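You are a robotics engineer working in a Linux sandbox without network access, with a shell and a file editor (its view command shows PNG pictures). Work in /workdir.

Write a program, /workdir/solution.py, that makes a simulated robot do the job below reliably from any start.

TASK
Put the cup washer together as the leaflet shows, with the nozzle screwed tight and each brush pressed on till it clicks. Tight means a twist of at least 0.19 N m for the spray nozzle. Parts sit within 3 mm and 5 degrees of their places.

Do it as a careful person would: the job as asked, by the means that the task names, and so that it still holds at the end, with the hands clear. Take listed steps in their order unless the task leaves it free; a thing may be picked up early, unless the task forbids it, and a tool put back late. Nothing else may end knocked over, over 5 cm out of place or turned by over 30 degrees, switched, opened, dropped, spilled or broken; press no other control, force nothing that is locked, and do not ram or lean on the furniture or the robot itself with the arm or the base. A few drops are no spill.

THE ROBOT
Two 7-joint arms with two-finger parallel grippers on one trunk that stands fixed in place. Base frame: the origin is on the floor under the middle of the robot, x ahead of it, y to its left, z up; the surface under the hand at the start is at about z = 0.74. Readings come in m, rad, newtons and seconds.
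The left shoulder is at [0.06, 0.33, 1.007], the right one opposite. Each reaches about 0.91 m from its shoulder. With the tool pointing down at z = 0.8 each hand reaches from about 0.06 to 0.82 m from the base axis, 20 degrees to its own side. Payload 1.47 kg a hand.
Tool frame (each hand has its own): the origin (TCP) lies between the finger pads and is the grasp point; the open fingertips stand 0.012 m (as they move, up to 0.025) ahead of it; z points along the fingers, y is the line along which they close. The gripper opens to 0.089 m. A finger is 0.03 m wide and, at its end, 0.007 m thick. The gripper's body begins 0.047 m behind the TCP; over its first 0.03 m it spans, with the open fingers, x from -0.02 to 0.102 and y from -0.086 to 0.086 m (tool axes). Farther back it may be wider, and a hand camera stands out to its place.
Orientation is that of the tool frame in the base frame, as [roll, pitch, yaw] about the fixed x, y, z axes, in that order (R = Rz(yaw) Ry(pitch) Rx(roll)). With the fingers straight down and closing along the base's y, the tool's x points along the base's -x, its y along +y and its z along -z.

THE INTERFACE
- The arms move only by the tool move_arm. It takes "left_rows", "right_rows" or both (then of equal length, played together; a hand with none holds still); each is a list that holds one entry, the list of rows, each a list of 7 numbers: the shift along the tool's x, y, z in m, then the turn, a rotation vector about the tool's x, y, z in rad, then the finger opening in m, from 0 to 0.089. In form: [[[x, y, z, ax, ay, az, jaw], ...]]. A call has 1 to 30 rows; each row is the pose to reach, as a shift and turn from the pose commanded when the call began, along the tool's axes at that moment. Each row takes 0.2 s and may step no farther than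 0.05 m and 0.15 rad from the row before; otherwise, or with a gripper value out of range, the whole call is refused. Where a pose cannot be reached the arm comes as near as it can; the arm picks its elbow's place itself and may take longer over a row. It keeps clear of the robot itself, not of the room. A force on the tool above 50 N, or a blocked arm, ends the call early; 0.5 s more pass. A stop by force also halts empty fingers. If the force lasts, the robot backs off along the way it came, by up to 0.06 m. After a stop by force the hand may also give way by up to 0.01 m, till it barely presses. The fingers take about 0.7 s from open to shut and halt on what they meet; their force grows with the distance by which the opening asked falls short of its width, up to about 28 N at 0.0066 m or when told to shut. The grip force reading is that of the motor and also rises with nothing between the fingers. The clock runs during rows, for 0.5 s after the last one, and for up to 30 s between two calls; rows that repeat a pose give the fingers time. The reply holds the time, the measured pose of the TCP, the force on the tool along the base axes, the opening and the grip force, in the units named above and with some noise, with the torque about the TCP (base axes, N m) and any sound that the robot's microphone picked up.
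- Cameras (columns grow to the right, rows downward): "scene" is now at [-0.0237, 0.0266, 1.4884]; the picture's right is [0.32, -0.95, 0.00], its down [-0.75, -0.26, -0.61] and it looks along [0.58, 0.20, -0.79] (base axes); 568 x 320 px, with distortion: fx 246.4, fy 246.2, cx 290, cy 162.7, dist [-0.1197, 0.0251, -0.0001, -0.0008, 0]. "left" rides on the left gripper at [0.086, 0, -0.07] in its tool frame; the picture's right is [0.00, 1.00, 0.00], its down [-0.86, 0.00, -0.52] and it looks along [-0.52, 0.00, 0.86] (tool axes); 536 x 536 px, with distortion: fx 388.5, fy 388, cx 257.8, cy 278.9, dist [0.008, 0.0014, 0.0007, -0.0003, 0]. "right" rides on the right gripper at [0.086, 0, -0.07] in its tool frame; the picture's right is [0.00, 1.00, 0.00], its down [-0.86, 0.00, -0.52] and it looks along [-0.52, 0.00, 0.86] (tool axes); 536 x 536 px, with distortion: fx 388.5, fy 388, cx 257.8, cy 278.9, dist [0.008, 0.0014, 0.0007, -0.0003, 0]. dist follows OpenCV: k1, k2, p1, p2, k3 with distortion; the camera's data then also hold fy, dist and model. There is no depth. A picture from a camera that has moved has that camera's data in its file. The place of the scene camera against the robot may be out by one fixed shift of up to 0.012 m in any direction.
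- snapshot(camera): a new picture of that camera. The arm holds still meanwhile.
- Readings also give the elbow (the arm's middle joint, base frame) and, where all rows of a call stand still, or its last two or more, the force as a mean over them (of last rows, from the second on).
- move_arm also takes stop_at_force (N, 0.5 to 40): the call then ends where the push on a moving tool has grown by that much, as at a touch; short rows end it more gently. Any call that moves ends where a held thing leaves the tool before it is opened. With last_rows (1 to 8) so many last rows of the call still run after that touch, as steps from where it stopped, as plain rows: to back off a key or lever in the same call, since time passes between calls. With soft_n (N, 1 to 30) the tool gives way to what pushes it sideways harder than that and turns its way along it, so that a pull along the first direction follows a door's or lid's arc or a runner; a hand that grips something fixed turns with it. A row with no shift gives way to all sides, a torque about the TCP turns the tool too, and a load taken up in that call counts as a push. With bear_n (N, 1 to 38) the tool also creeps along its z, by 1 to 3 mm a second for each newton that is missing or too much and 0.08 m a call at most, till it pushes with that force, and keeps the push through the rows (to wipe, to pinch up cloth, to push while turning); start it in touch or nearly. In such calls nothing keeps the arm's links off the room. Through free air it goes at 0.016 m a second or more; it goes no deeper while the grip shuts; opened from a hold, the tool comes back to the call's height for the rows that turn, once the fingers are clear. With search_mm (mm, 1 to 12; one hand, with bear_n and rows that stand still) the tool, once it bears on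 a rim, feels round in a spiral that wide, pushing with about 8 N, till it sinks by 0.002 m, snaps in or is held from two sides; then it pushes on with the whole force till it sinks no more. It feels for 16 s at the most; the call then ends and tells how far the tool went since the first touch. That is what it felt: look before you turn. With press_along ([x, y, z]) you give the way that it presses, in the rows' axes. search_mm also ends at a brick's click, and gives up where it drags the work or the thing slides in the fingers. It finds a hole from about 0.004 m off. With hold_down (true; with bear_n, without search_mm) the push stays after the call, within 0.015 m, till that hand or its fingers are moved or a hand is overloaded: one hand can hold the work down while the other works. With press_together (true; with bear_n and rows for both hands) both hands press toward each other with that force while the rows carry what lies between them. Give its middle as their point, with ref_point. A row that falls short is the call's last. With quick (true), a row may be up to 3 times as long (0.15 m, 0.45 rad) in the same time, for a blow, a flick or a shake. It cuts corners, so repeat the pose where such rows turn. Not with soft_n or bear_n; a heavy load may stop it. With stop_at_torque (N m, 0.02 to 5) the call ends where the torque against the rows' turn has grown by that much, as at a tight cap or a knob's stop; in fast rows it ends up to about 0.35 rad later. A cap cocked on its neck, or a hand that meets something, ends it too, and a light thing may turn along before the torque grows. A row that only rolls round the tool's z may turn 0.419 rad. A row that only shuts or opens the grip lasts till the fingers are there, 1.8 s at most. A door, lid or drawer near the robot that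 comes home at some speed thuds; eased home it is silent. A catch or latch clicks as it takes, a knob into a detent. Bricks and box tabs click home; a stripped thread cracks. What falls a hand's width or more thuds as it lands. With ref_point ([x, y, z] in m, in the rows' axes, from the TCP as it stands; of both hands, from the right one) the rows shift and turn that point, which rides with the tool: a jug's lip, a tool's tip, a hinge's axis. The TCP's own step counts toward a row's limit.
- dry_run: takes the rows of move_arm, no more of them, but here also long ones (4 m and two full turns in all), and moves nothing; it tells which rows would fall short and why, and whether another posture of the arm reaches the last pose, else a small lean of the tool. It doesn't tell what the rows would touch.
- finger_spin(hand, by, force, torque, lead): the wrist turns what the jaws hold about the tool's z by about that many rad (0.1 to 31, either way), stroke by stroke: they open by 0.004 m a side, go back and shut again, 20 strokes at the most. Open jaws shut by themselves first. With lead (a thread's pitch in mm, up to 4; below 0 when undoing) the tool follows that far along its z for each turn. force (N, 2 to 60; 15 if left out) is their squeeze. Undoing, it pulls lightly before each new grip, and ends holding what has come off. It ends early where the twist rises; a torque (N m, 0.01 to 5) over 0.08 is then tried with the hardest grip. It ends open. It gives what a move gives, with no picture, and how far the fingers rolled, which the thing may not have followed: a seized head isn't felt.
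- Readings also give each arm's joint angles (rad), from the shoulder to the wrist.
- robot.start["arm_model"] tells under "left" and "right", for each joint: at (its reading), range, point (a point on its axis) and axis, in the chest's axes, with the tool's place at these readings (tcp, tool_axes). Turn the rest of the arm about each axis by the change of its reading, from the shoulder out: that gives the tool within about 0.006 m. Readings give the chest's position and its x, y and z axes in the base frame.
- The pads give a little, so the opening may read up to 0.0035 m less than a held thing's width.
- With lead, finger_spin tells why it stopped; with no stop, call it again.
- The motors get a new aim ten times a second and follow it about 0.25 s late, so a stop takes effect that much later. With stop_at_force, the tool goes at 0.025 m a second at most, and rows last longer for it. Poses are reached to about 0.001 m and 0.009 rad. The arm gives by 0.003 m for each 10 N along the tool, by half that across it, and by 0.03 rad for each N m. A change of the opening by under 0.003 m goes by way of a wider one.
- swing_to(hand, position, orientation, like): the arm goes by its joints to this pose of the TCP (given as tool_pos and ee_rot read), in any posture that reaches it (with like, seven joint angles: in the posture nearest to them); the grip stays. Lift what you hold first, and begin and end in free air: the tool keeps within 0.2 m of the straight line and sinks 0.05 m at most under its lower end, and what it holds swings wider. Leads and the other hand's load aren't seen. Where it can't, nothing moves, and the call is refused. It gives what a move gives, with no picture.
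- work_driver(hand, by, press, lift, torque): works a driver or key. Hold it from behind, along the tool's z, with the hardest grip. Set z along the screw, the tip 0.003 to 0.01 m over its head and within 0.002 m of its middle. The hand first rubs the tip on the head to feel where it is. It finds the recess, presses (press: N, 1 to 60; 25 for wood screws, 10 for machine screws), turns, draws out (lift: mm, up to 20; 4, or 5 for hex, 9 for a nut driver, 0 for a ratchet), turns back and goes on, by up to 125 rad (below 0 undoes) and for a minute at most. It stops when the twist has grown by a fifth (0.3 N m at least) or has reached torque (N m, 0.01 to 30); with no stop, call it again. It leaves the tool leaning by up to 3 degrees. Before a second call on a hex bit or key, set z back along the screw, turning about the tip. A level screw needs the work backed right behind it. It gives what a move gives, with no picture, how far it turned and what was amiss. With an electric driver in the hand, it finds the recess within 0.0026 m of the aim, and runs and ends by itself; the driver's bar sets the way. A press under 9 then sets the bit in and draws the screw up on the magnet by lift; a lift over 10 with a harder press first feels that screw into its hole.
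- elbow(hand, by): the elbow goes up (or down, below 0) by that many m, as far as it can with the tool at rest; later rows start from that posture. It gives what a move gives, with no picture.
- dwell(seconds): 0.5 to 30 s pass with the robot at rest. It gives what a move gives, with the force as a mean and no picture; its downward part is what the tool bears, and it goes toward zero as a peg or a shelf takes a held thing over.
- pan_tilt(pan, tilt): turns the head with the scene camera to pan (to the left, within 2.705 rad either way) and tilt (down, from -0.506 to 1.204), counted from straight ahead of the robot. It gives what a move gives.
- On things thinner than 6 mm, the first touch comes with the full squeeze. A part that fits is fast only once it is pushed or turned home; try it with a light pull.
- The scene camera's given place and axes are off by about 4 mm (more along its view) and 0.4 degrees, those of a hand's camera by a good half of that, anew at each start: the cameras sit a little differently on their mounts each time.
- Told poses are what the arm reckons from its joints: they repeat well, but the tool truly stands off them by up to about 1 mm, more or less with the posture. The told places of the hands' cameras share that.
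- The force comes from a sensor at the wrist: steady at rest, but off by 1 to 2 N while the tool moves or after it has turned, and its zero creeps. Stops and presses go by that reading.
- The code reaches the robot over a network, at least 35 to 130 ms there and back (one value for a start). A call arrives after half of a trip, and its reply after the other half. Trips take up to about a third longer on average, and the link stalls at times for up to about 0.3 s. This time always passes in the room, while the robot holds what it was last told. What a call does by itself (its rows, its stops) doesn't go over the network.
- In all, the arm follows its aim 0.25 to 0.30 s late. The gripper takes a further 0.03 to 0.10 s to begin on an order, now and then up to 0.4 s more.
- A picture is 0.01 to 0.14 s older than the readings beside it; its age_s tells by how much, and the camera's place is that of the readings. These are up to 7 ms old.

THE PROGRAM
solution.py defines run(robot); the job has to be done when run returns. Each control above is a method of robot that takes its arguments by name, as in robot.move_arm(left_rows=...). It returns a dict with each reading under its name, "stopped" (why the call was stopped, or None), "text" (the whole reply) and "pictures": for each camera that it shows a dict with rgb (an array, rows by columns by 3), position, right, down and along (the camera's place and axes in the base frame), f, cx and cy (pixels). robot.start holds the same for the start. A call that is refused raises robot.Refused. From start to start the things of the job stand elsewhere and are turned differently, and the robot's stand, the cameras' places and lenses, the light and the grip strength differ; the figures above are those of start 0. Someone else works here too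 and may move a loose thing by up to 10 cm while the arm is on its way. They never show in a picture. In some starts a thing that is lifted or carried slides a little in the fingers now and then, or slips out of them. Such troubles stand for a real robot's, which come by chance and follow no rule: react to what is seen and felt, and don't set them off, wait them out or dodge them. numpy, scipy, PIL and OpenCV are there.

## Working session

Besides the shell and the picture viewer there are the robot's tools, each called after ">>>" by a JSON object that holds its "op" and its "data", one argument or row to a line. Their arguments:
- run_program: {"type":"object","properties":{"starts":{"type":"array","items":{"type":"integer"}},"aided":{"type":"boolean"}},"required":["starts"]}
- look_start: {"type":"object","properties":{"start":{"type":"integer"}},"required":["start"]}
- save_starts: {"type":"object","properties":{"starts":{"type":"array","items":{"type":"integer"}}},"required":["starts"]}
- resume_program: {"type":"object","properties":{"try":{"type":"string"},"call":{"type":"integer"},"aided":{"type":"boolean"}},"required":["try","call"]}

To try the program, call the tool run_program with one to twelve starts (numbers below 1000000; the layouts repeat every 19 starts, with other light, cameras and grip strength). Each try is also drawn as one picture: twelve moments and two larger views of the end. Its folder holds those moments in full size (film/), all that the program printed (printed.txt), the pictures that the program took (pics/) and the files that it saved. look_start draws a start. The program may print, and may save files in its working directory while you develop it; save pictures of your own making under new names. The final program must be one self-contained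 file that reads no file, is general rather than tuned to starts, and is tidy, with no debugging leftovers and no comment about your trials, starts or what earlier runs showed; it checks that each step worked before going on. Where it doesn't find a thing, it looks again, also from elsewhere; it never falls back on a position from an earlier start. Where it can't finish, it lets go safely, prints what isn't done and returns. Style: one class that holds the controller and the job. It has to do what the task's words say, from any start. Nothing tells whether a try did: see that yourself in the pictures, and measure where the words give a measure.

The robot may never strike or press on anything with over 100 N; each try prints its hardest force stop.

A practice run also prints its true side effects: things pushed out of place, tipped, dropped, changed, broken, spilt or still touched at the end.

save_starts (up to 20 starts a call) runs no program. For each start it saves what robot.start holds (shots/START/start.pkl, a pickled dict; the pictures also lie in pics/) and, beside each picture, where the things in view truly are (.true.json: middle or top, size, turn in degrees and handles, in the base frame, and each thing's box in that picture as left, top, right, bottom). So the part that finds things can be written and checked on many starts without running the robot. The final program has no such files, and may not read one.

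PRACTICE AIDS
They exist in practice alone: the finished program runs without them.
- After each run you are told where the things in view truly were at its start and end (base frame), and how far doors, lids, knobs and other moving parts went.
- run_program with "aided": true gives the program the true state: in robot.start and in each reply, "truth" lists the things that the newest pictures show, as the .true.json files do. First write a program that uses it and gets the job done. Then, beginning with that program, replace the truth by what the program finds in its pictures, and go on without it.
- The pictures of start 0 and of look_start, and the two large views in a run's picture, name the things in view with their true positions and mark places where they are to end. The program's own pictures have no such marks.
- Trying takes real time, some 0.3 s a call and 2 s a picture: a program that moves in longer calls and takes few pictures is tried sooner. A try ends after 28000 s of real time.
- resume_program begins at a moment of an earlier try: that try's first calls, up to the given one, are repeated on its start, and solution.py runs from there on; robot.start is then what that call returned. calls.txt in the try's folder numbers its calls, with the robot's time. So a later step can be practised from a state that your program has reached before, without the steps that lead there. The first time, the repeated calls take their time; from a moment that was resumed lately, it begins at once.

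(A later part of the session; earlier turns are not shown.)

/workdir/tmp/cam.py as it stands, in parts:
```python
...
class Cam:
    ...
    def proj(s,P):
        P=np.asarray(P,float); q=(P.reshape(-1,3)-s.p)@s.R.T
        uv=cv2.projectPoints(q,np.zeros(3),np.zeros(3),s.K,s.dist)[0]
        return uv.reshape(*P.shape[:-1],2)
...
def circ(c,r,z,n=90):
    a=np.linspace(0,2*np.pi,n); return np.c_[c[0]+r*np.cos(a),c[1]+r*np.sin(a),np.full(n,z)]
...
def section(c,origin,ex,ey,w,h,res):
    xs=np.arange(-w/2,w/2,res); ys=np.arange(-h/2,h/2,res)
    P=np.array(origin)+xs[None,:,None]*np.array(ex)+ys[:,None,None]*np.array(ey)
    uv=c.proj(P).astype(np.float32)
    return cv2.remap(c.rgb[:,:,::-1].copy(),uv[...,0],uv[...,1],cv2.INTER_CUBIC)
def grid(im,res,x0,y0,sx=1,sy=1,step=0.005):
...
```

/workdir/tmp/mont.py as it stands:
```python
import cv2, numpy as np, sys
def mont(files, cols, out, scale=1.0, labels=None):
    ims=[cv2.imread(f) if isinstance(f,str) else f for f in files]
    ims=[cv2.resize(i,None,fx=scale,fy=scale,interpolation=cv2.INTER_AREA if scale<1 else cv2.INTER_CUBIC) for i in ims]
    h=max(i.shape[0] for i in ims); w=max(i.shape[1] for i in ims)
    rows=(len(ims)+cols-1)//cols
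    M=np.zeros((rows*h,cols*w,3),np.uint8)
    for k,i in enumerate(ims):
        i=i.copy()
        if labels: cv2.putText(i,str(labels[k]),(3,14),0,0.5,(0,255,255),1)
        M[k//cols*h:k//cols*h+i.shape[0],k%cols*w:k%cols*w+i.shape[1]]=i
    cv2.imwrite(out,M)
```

View /workdir/tmp/a.png

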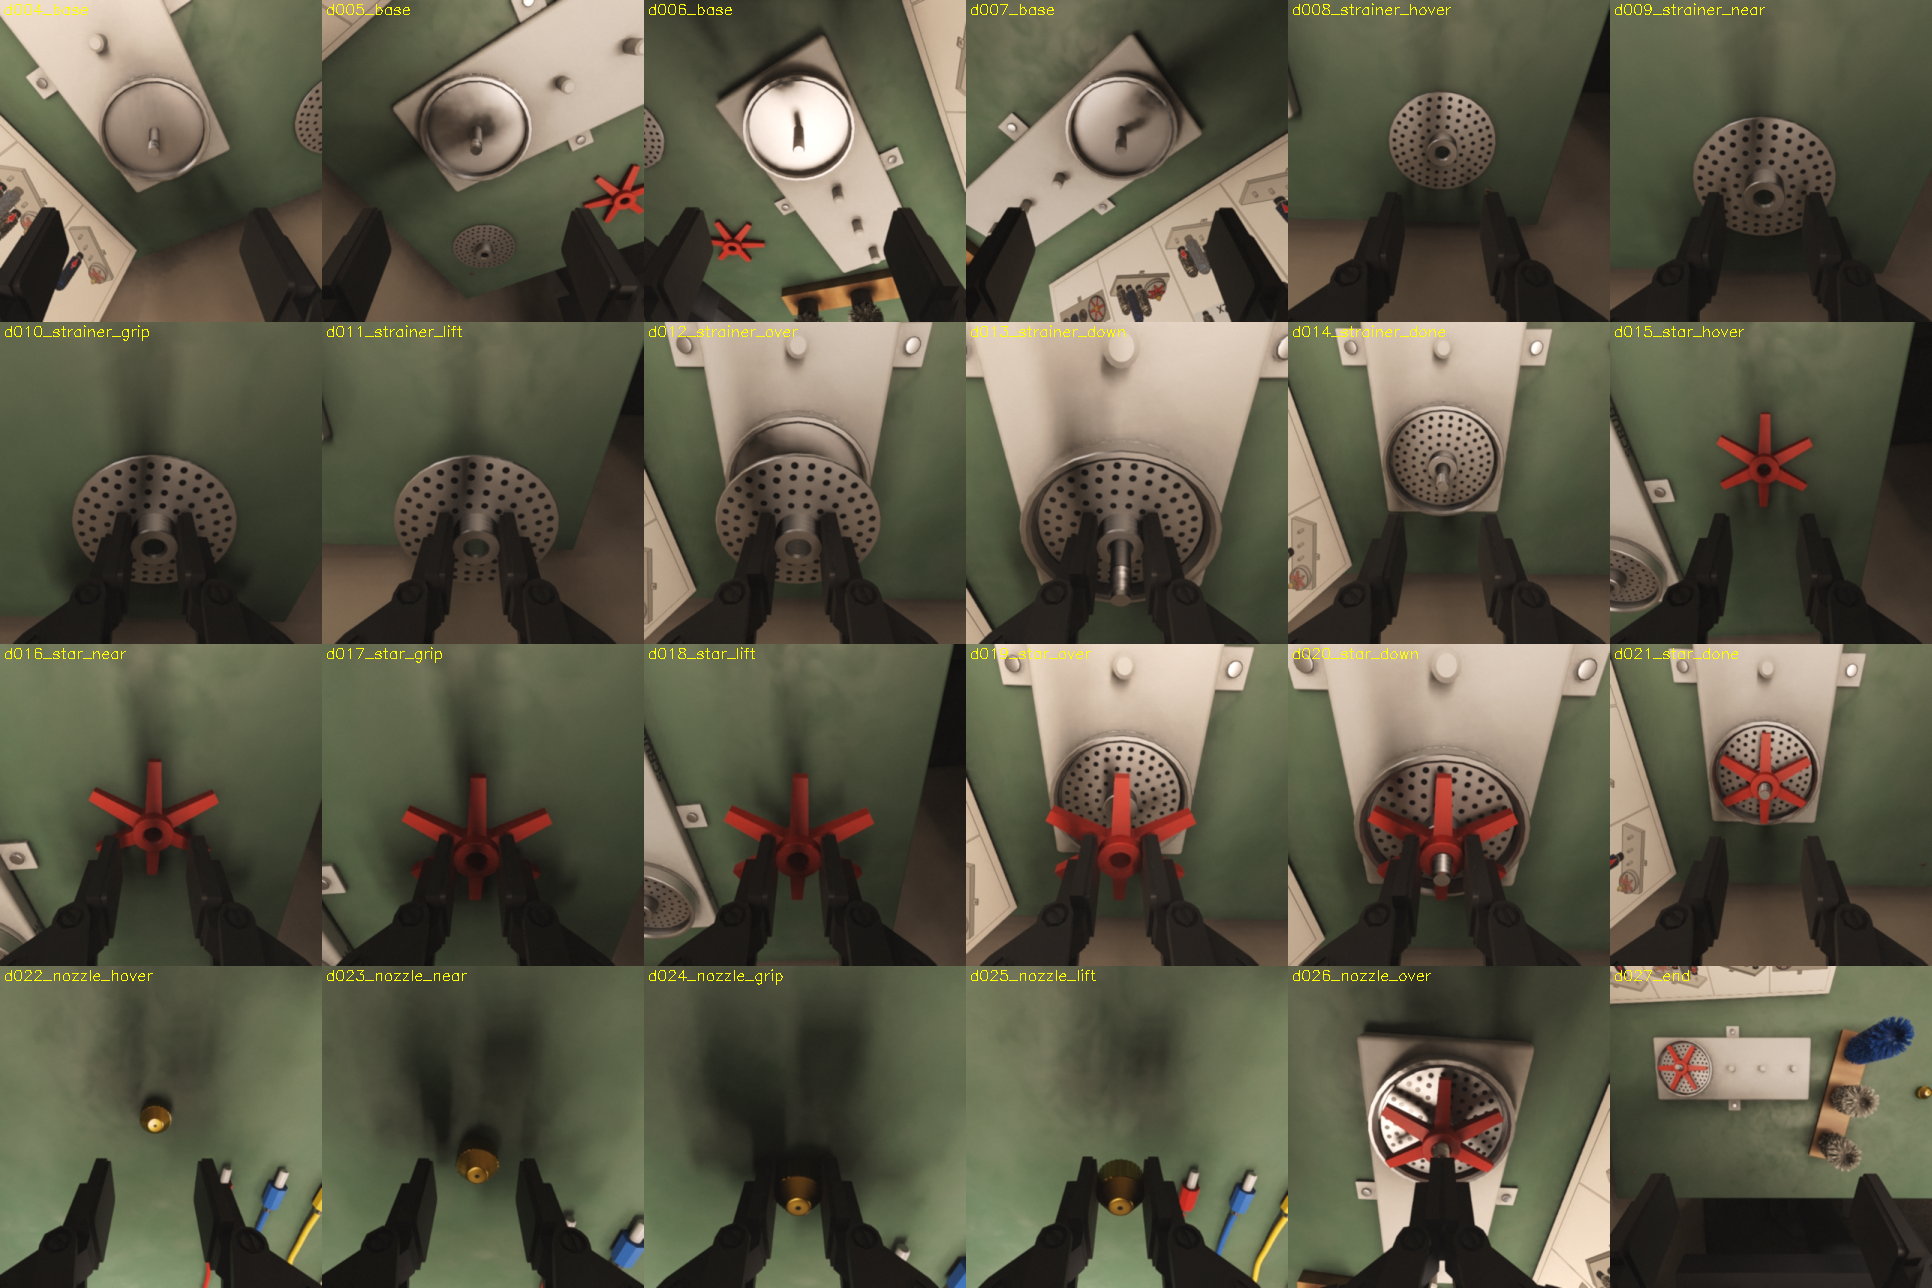

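View /workdir/tmp/b.png

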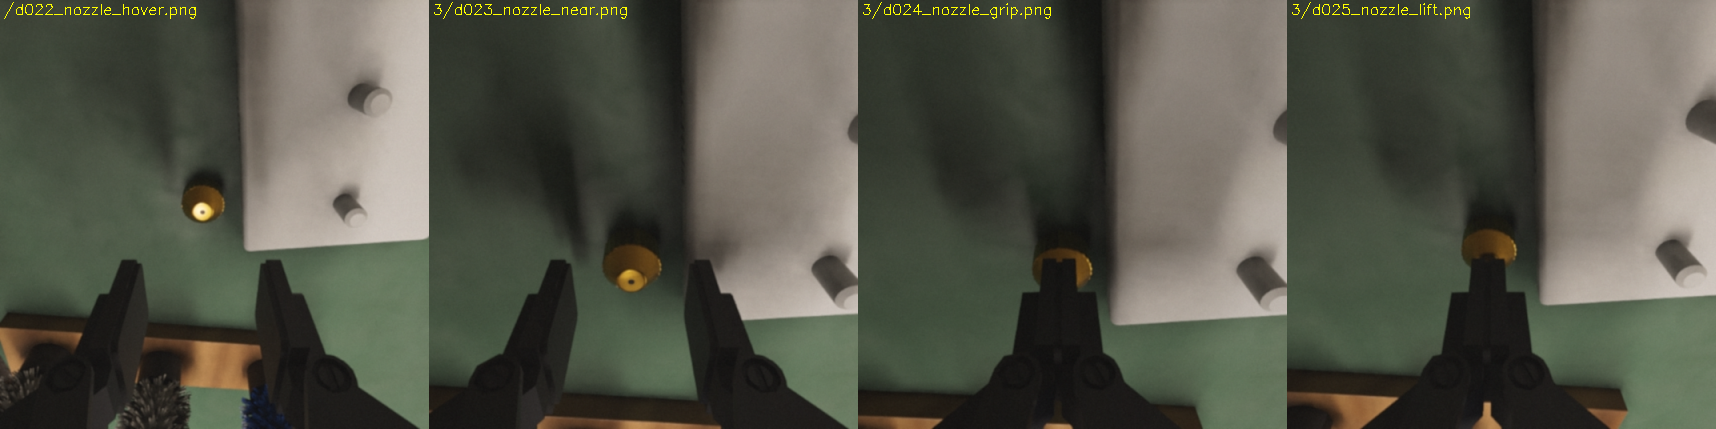

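```bash
cd /workdir && for d in runs/009* runs/010*; do echo $d $(ls $d/d0*.png | wc -l); done; python3 -c "
import sys,glob,json; sys.path.insert(0,'tmp')
from mont import *
f=sorted(glob.glob(f'runs/010_start0/d0*.png'))
f=[x for x in f if 'tall' in x or 'short' in x or 'nozzle_do' in x or 'end' in x]
mont([cv2.imread(x) for x in f[:24]],6,'tmp/a.png',0.6,[x[16:-4] for x in f])
"
```

```text
runs/009_start3 50
runs/010_start0 53
runs/010_start10 50
runs/010_start11 53
runs/010_start12 13
runs/010_start13 27
runs/010_start2 53
runs/010_start4 50
runs/010_start5 53
runs/010_start6 20
runs/010_start7 50
runs/010_start8 27
runs/010_start9 50
```

View /workdir/tmp/a.png

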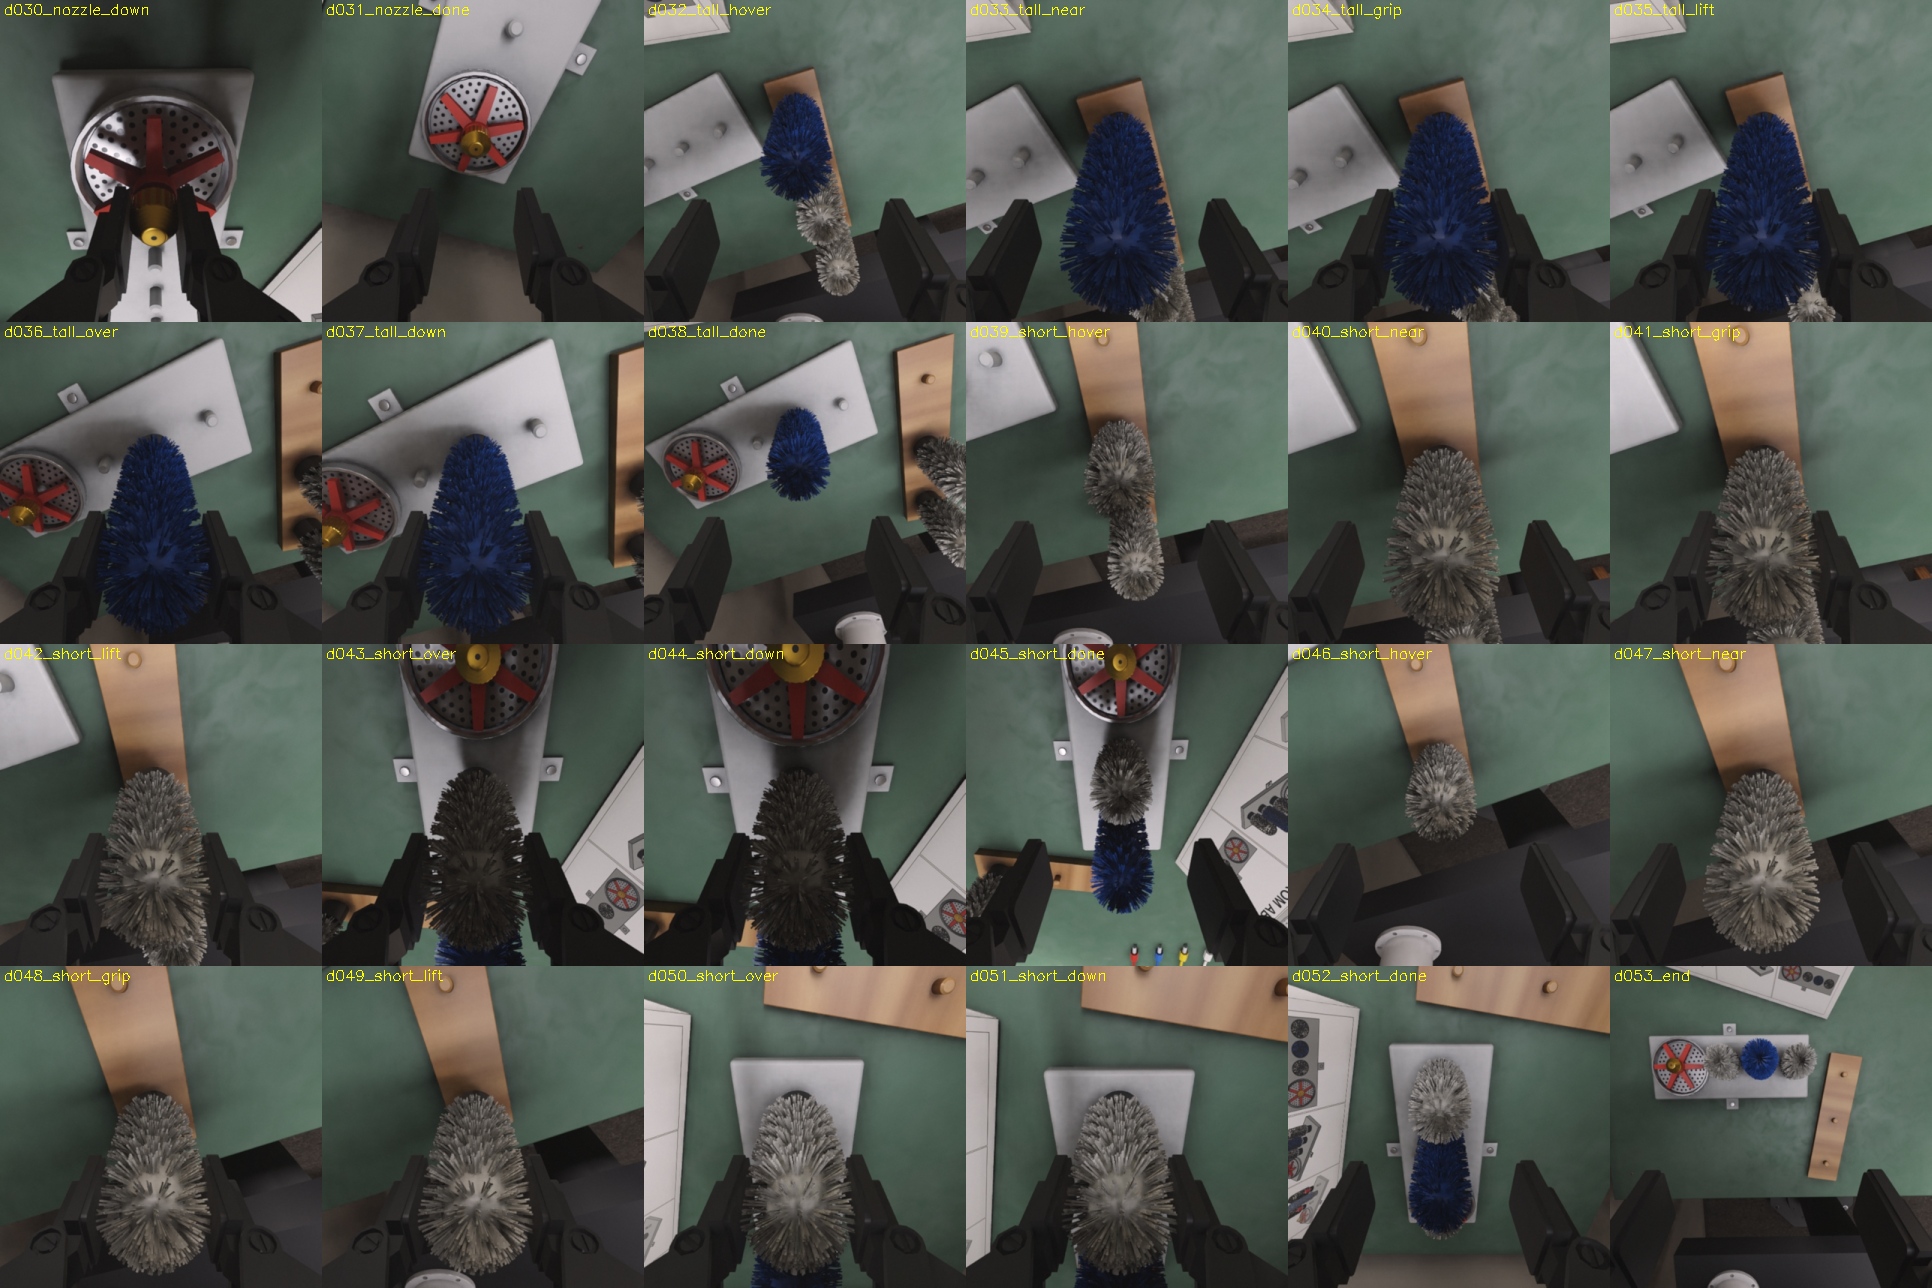

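```bash
cd /workdir && cat > tmp/col.py <<'EOF'
import sys,glob,json; sys.path.insert(0,'tmp')
from cam import *
import matplotlib
EOF
python3 -c "import matplotlib" ; cat > tmp/col.py <<'EOF'
import sys,glob,json; sys.path.insert(0,'tmp')
from cam import *
np.set_printoptions(precision=2,suppress=True,linewidth=170)
runs=sorted(glob.glob('runs/009*')+glob.glob('runs/010*'))
def samp(c,P):
    uv=c.proj(P); ok=(uv>3).all(1)&(uv[:,0]<532)&(uv[:,1]<340)
    im=cv2.GaussianBlur(c.rgb,(0,0),1).astype(float)
    return im[uv[ok,1].round().astype(int),uv[ok,0].round().astype(int)]
def f(x):
    if len(x)==0: return '   -    '
    x=x+6; return '%5.2f %5.2f %3d'%(np.median(np.log(x[:,0]/x[:,1])),np.median(np.log(x[:,2]/x[:,1])),np.median(x[:,1]))
print('table | plate | strainer | star | nozzle | wood | blue | grey | yellow')
for r in runs:
    S={k:[] for k in 'table plate strainer star nozzle wood blue grey yellow'.split()}
    for fn in sorted(glob.glob(r+'/d00[1-3]*.png')):
        c=Cam(fn); post=np.array(c.d['post'])
        S['table'].append(samp(c,circ(post+[-0.0,-0.1],0.17,0.74)))
        S['plate'].append(samp(c,circ(post+[0,-0.145],0.04,0.756)))
        for t in c.d['truth']:
            n=t['name']; p=t['centre']
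            if n=='round strainer': S['strainer'].append(samp(c,circ(p,0.043,0.743)))
            if n=='rinser star': S['star'].append(samp(c,circ(p,0.010,0.752)))
            if n=='spray nozzle': S['nozzle'].append(samp(c,circ(p,0.009,0.753)))
            if n=='tall brush': S['blue'].append(samp(c,circ(p,0.009,0.89)))
            if n=='short brush': S['grey'].append(samp(c,circ(p,0.009,0.86)))
            if n=='yellow line plug': S['yellow'].append(samp(c,circ(p,0.003,0.75)))
            if n=='brush rest':
                a=np.radians(t['yaw']); 
                S['wood'].append(samp(c,np.array([[p[0]-np.sin(a)*u+np.cos(a)*v,p[1]+np.cos(a)*u+np.sin(a)*v,0.756] for u in (-.12,-.044,.044,.12) for v in (-.025,.025)])))
    print(r[9:].ljust(8),' | '.join(f(np.vstack(v)) if v else '-' for v in S.values()))
EOF
python3 tmp/col.py
python3 - <<'EOF'
import sys,glob,json; sys.path.insert(0,'/workdir/tmp')
from cam import *; from mont import *
ims=[]
for r in ('010_start0','010_start6','010_start13'):
    for tag,z in (('strainer_hover',0.743),('star_hover',0.747)):
        fn=sorted(glob.glob(f'/workdir/runs/{r}/d*{tag}.png'))[-1]; c=Cam(fn)
        t=[t for t in c.d['truth'] if tag[:4] in t['name']][0]
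        ims.append(section(c,[*t['centre'][:2],z],[1,0,0],[0,-1,0],0.11,0.11,0.0002))
mont(ims,3,'/workdir/tmp/a.png',1)
EOF
```

```text
table | plate | strainer | star | nozzle | wood | blue | grey | yellow
start3   -0.16 -0.16 137 | -0.01 -0.02 217 | -0.01 -0.05 130 |  0.66 -0.12  82 |  0.23 -0.76  70 |  0.13 -0.23 146 | -0.47  0.60  52 |  0.02 -0.10 109 | -
start0   -0.13 -0.07 103 |  0.02  0.02 196 |  0.03  0.01 103 |  0.69 -0.02  93 |  0.17 -0.68  91 |  0.20 -0.16 130 | -0.36  0.64  49 |  0.05 -0.03  91 | -
start10  -0.14 -0.12 109 |  0.02  0.00 198 |  0.02 -0.02 114 |  0.68 -0.07  89 |  0.19 -0.82  87 |  0.20 -0.18 122 | -0.42  0.63  49 |  0.05 -0.06  94 | -
start11  -0.09 -0.21 102 |  0.05 -0.07 189 |  0.05 -0.10  99 |  0.86 -0.15  55 |  0.13 -0.45  89 |  0.20 -0.29 124 | -0.34  0.50  48 |  0.09 -0.13 102 | -
start12  -0.09 -0.17  91 |  0.04 -0.04 177 |  0.05 -0.05 127 |  0.67 -0.10  85 |  0.36 -0.79  62 |  0.24 -0.26 110 | -0.33  0.53  45 |  0.09 -0.11  73 | -
start13  -0.10 -0.19 105 |  0.04 -0.05 188 |  0.07 -0.09  83 |  0.83 -0.13  67 |  0.28 -0.71  79 |  0.23 -0.28 123 | -0.29  0.51  48 |  0.08 -0.12  89 | -
start2   -0.19 -0.11 136 | -0.02  0.01 249 | -0.01 -0.01 135 |  0.69 -0.07  93 |  0.02 -0.34 139 |  0.12 -0.16 169 | -0.48  0.65  72 |  0.01 -0.06 121 | -
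start4   -0.18 -0.05 129 | -0.04  0.05 204 | -0.05  0.04 152 |  0.62 -0.02  83 |  0.03 -0.35  91 |  0.11 -0.13 128 | -0.50  0.69  55 | -0.02 -0.01  93 | -
start5   -0.11 -0.20  97 |  0.02 -0.05 197 |  0.06 -0.09 102 |  0.80 -0.13  69 |  0.24 -0.86  66 |  0.21 -0.27 110 | -0.39  0.55  46 |  0.07 -0.13  87 | -
start6   -0.19 -0.12 126 | -0.03  0.00 209 | -0.03 -0.02 113 |  0.51 -0.05 116 |  0.20 -0.83  79 |  0.12 -0.18 152 | -0.45  0.62  53 |  0.00 -0.06 102 | -
start7   -0.15 -0.08 121 |  0.02  0.01 208 |  0.02  0.02 123 |  0.57 -0.01 115 |  0.20 -0.75  68 |  0.16 -0.13 147 | -0.41  0.67  60 |  0.05 -0.02 111 | -
start8   -0.01 -0.25 111 |  0.07 -0.08 211 |  0.12 -0.15 109 |  0.81 -0.19  86 |  0.24 -0.77  85 |  0.24 -0.29 140 | -0.31  0.49  53 |  0.15 -0.18  81 | -
start9   -0.12 -0.17 108 |  0.02 -0.04 200 |  0.03 -0.07 109 |  0.73 -0.11  86 |    -     |  0.19 -0.23 136 | -0.32  0.51  51 |  0.05 -0.11  85 | -Traceback (most recent call last):
  File "<string>", line 1, in <module>
    import matplotlib
ModuleNotFoundError: No module named 'matplotlib'
```

View /workdir/tmp/a.png

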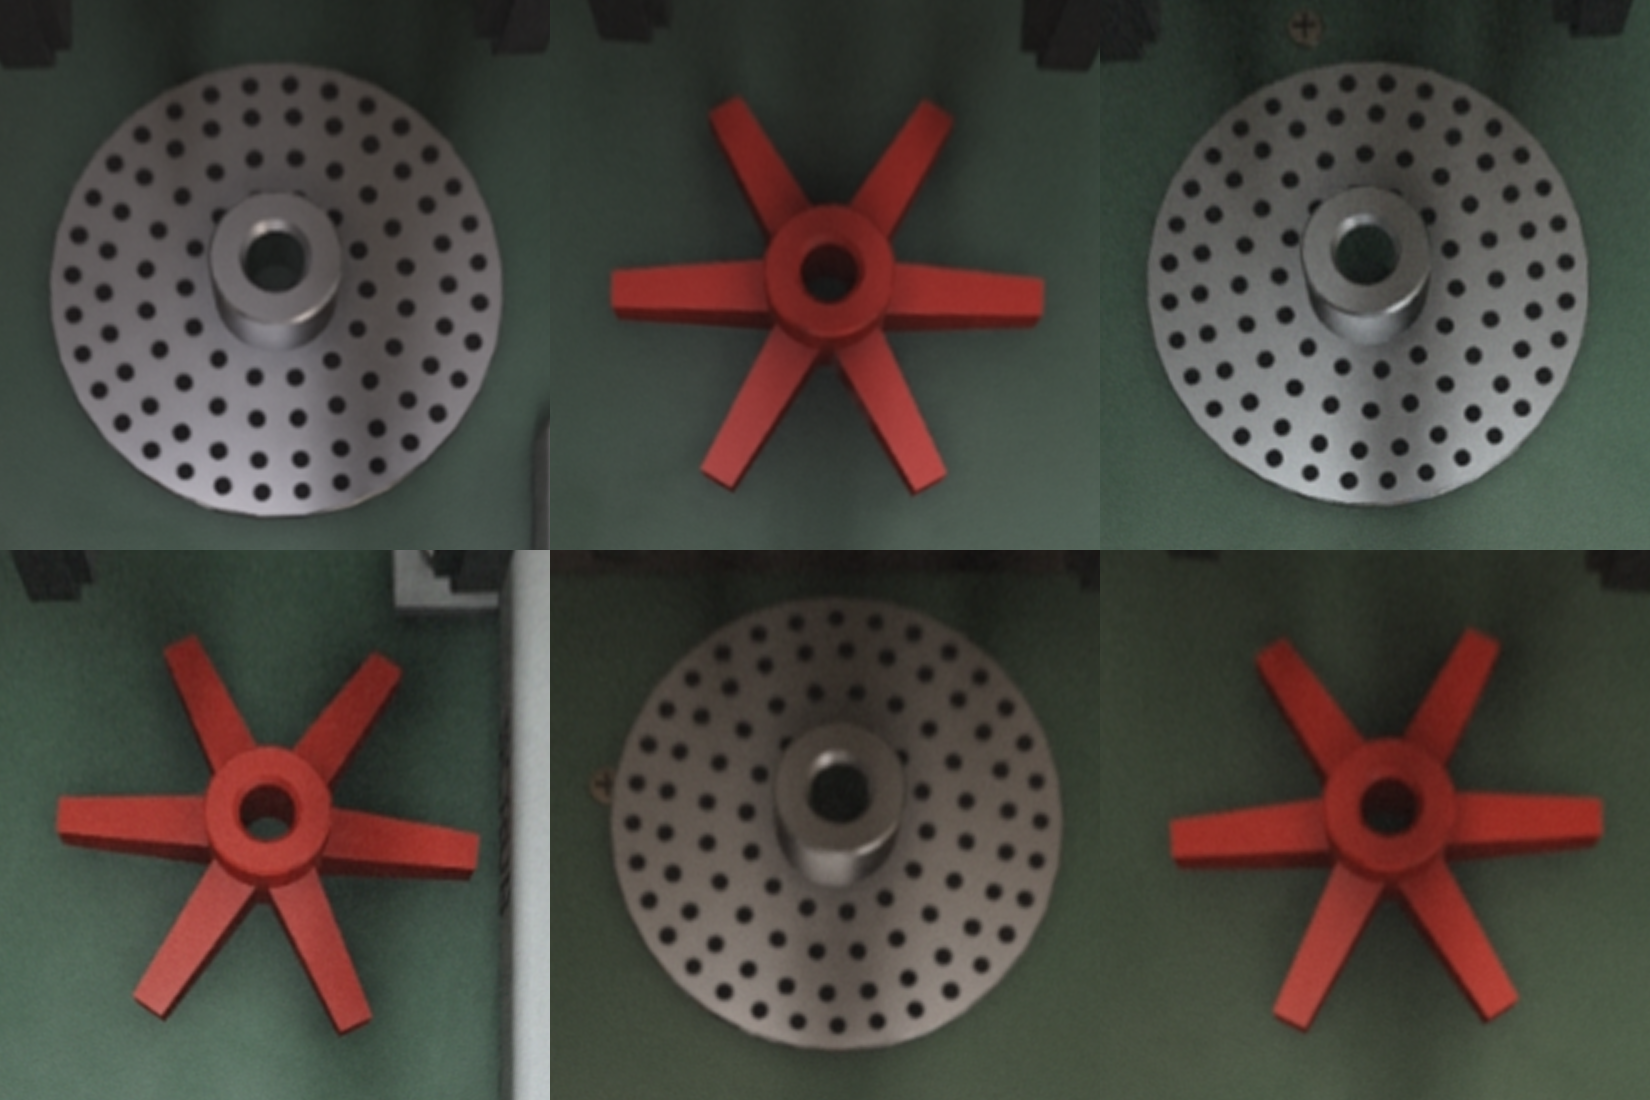

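```bash
mkdir -p /workdir/src && cd /workdir && cat > tmp/fing.py <<'EOF'
import sys,glob,json; sys.path.insert(0,'/workdir/tmp')
from cam import *; from mont import *
from scipy.spatial.transform import Rotation
def tip(w): return np.interp(w,[0,0.024,0.035,0.05,0.07,0.089],[0.025,0.0252,0.0244,0.0228,0.0185,0.012])
def box(x,y,z): return np.array([[a,b,c] for a in x for b in y for c in z],float)
def fingers(w):
    t=tip(w); h=w/2
    S=[box((-.016,.016),(h-.001,h+.0075),(t,t-.02)),box((-.016,.016),(h-.001,h+.0125),(t-.016,t-.06)),
       np.r_[box((-.016,.016),(h-.001,h+.02),(t-.042,)),box((-.02,.02),(min(h,0.012),h+.04),(-0.05,))]]
    return S+[s*[1,-1,1] for s in S]
ims=[]
for r,tag in (('010_start2','d005_base'),('010_start2','short_near'),('010_start13','nozzle_hover'),('010_start8','nozzle_lift'),('010_start13','nozzle_lift'),('010_start2','short_done')):
    fn=sorted(glob.glob(f'/workdir/runs/{r}/*{tag}.png'))[-1]; c=Cam(fn)
    R=Rotation.from_euler('xyz',c.d['rot']).as_matrix(); p=np.array(c.d['tool'])
    im=(255*(c.rgb[:,:,::-1]/255.)**0.5).astype(np.uint8).copy()
    for s in fingers(c.d['width']):
        uv=c.proj(p+s@R.T); cv2.polylines(im,[cv2.convexHull(uv.round().astype(np.int32))],True,(0,255,255),1)
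    ims.append(im[250:])
mont(ims,3,'/workdir/tmp/a.png',1.1)
ims=[]
for r,tag,z in (('010_start2','d004_base',0.756),('010_start13','d005_base',0.756),('010_start0','d002_survey',0.756)):
    fn=sorted(glob.glob(f'/workdir/runs/{r}/*{tag}.png'))[-1]; c=Cam(fn)
    ims.append(grid(section(c,[c.d['post'][0],c.d['post'][1]-0.0875,z],[0,-1,0],[-1,0,0],0.32,0.17,0.0003),0.0003,-0.16,-0.085,step=0.01))
fn=sorted(glob.glob(f'/workdir/runs/010_start0/*short_done.png'))[-1]
fn=sorted(glob.glob(f'/workdir/runs/010_start0/*end.png'))[-1]; c=Cam(fn); t=[t for t in c.d['truth'] if 'rest' in t['name']][0]; print(t); a=np.radians(t['yaw'])
ims.append(grid(section(c,[*t['centre'][:2],0.756],[-np.sin(a),np.cos(a),0],[np.cos(a),np.sin(a),0],0.32,0.17,0.0003),0.0003,-0.16,-0.085,step=0.01))
mont(ims,2,'/workdir/tmp/b.png',0.9)
EOF
python3 tmp/fing.py
```

```text
{'name': 'brush rest', 'centre': [0.472, 0.115, 0.755], 'size': [0.06, 0.25, 0.03], 'yaw': -99.0, 'tilt': 0, 'foot_top_z': [0.74, 0.77]}
```

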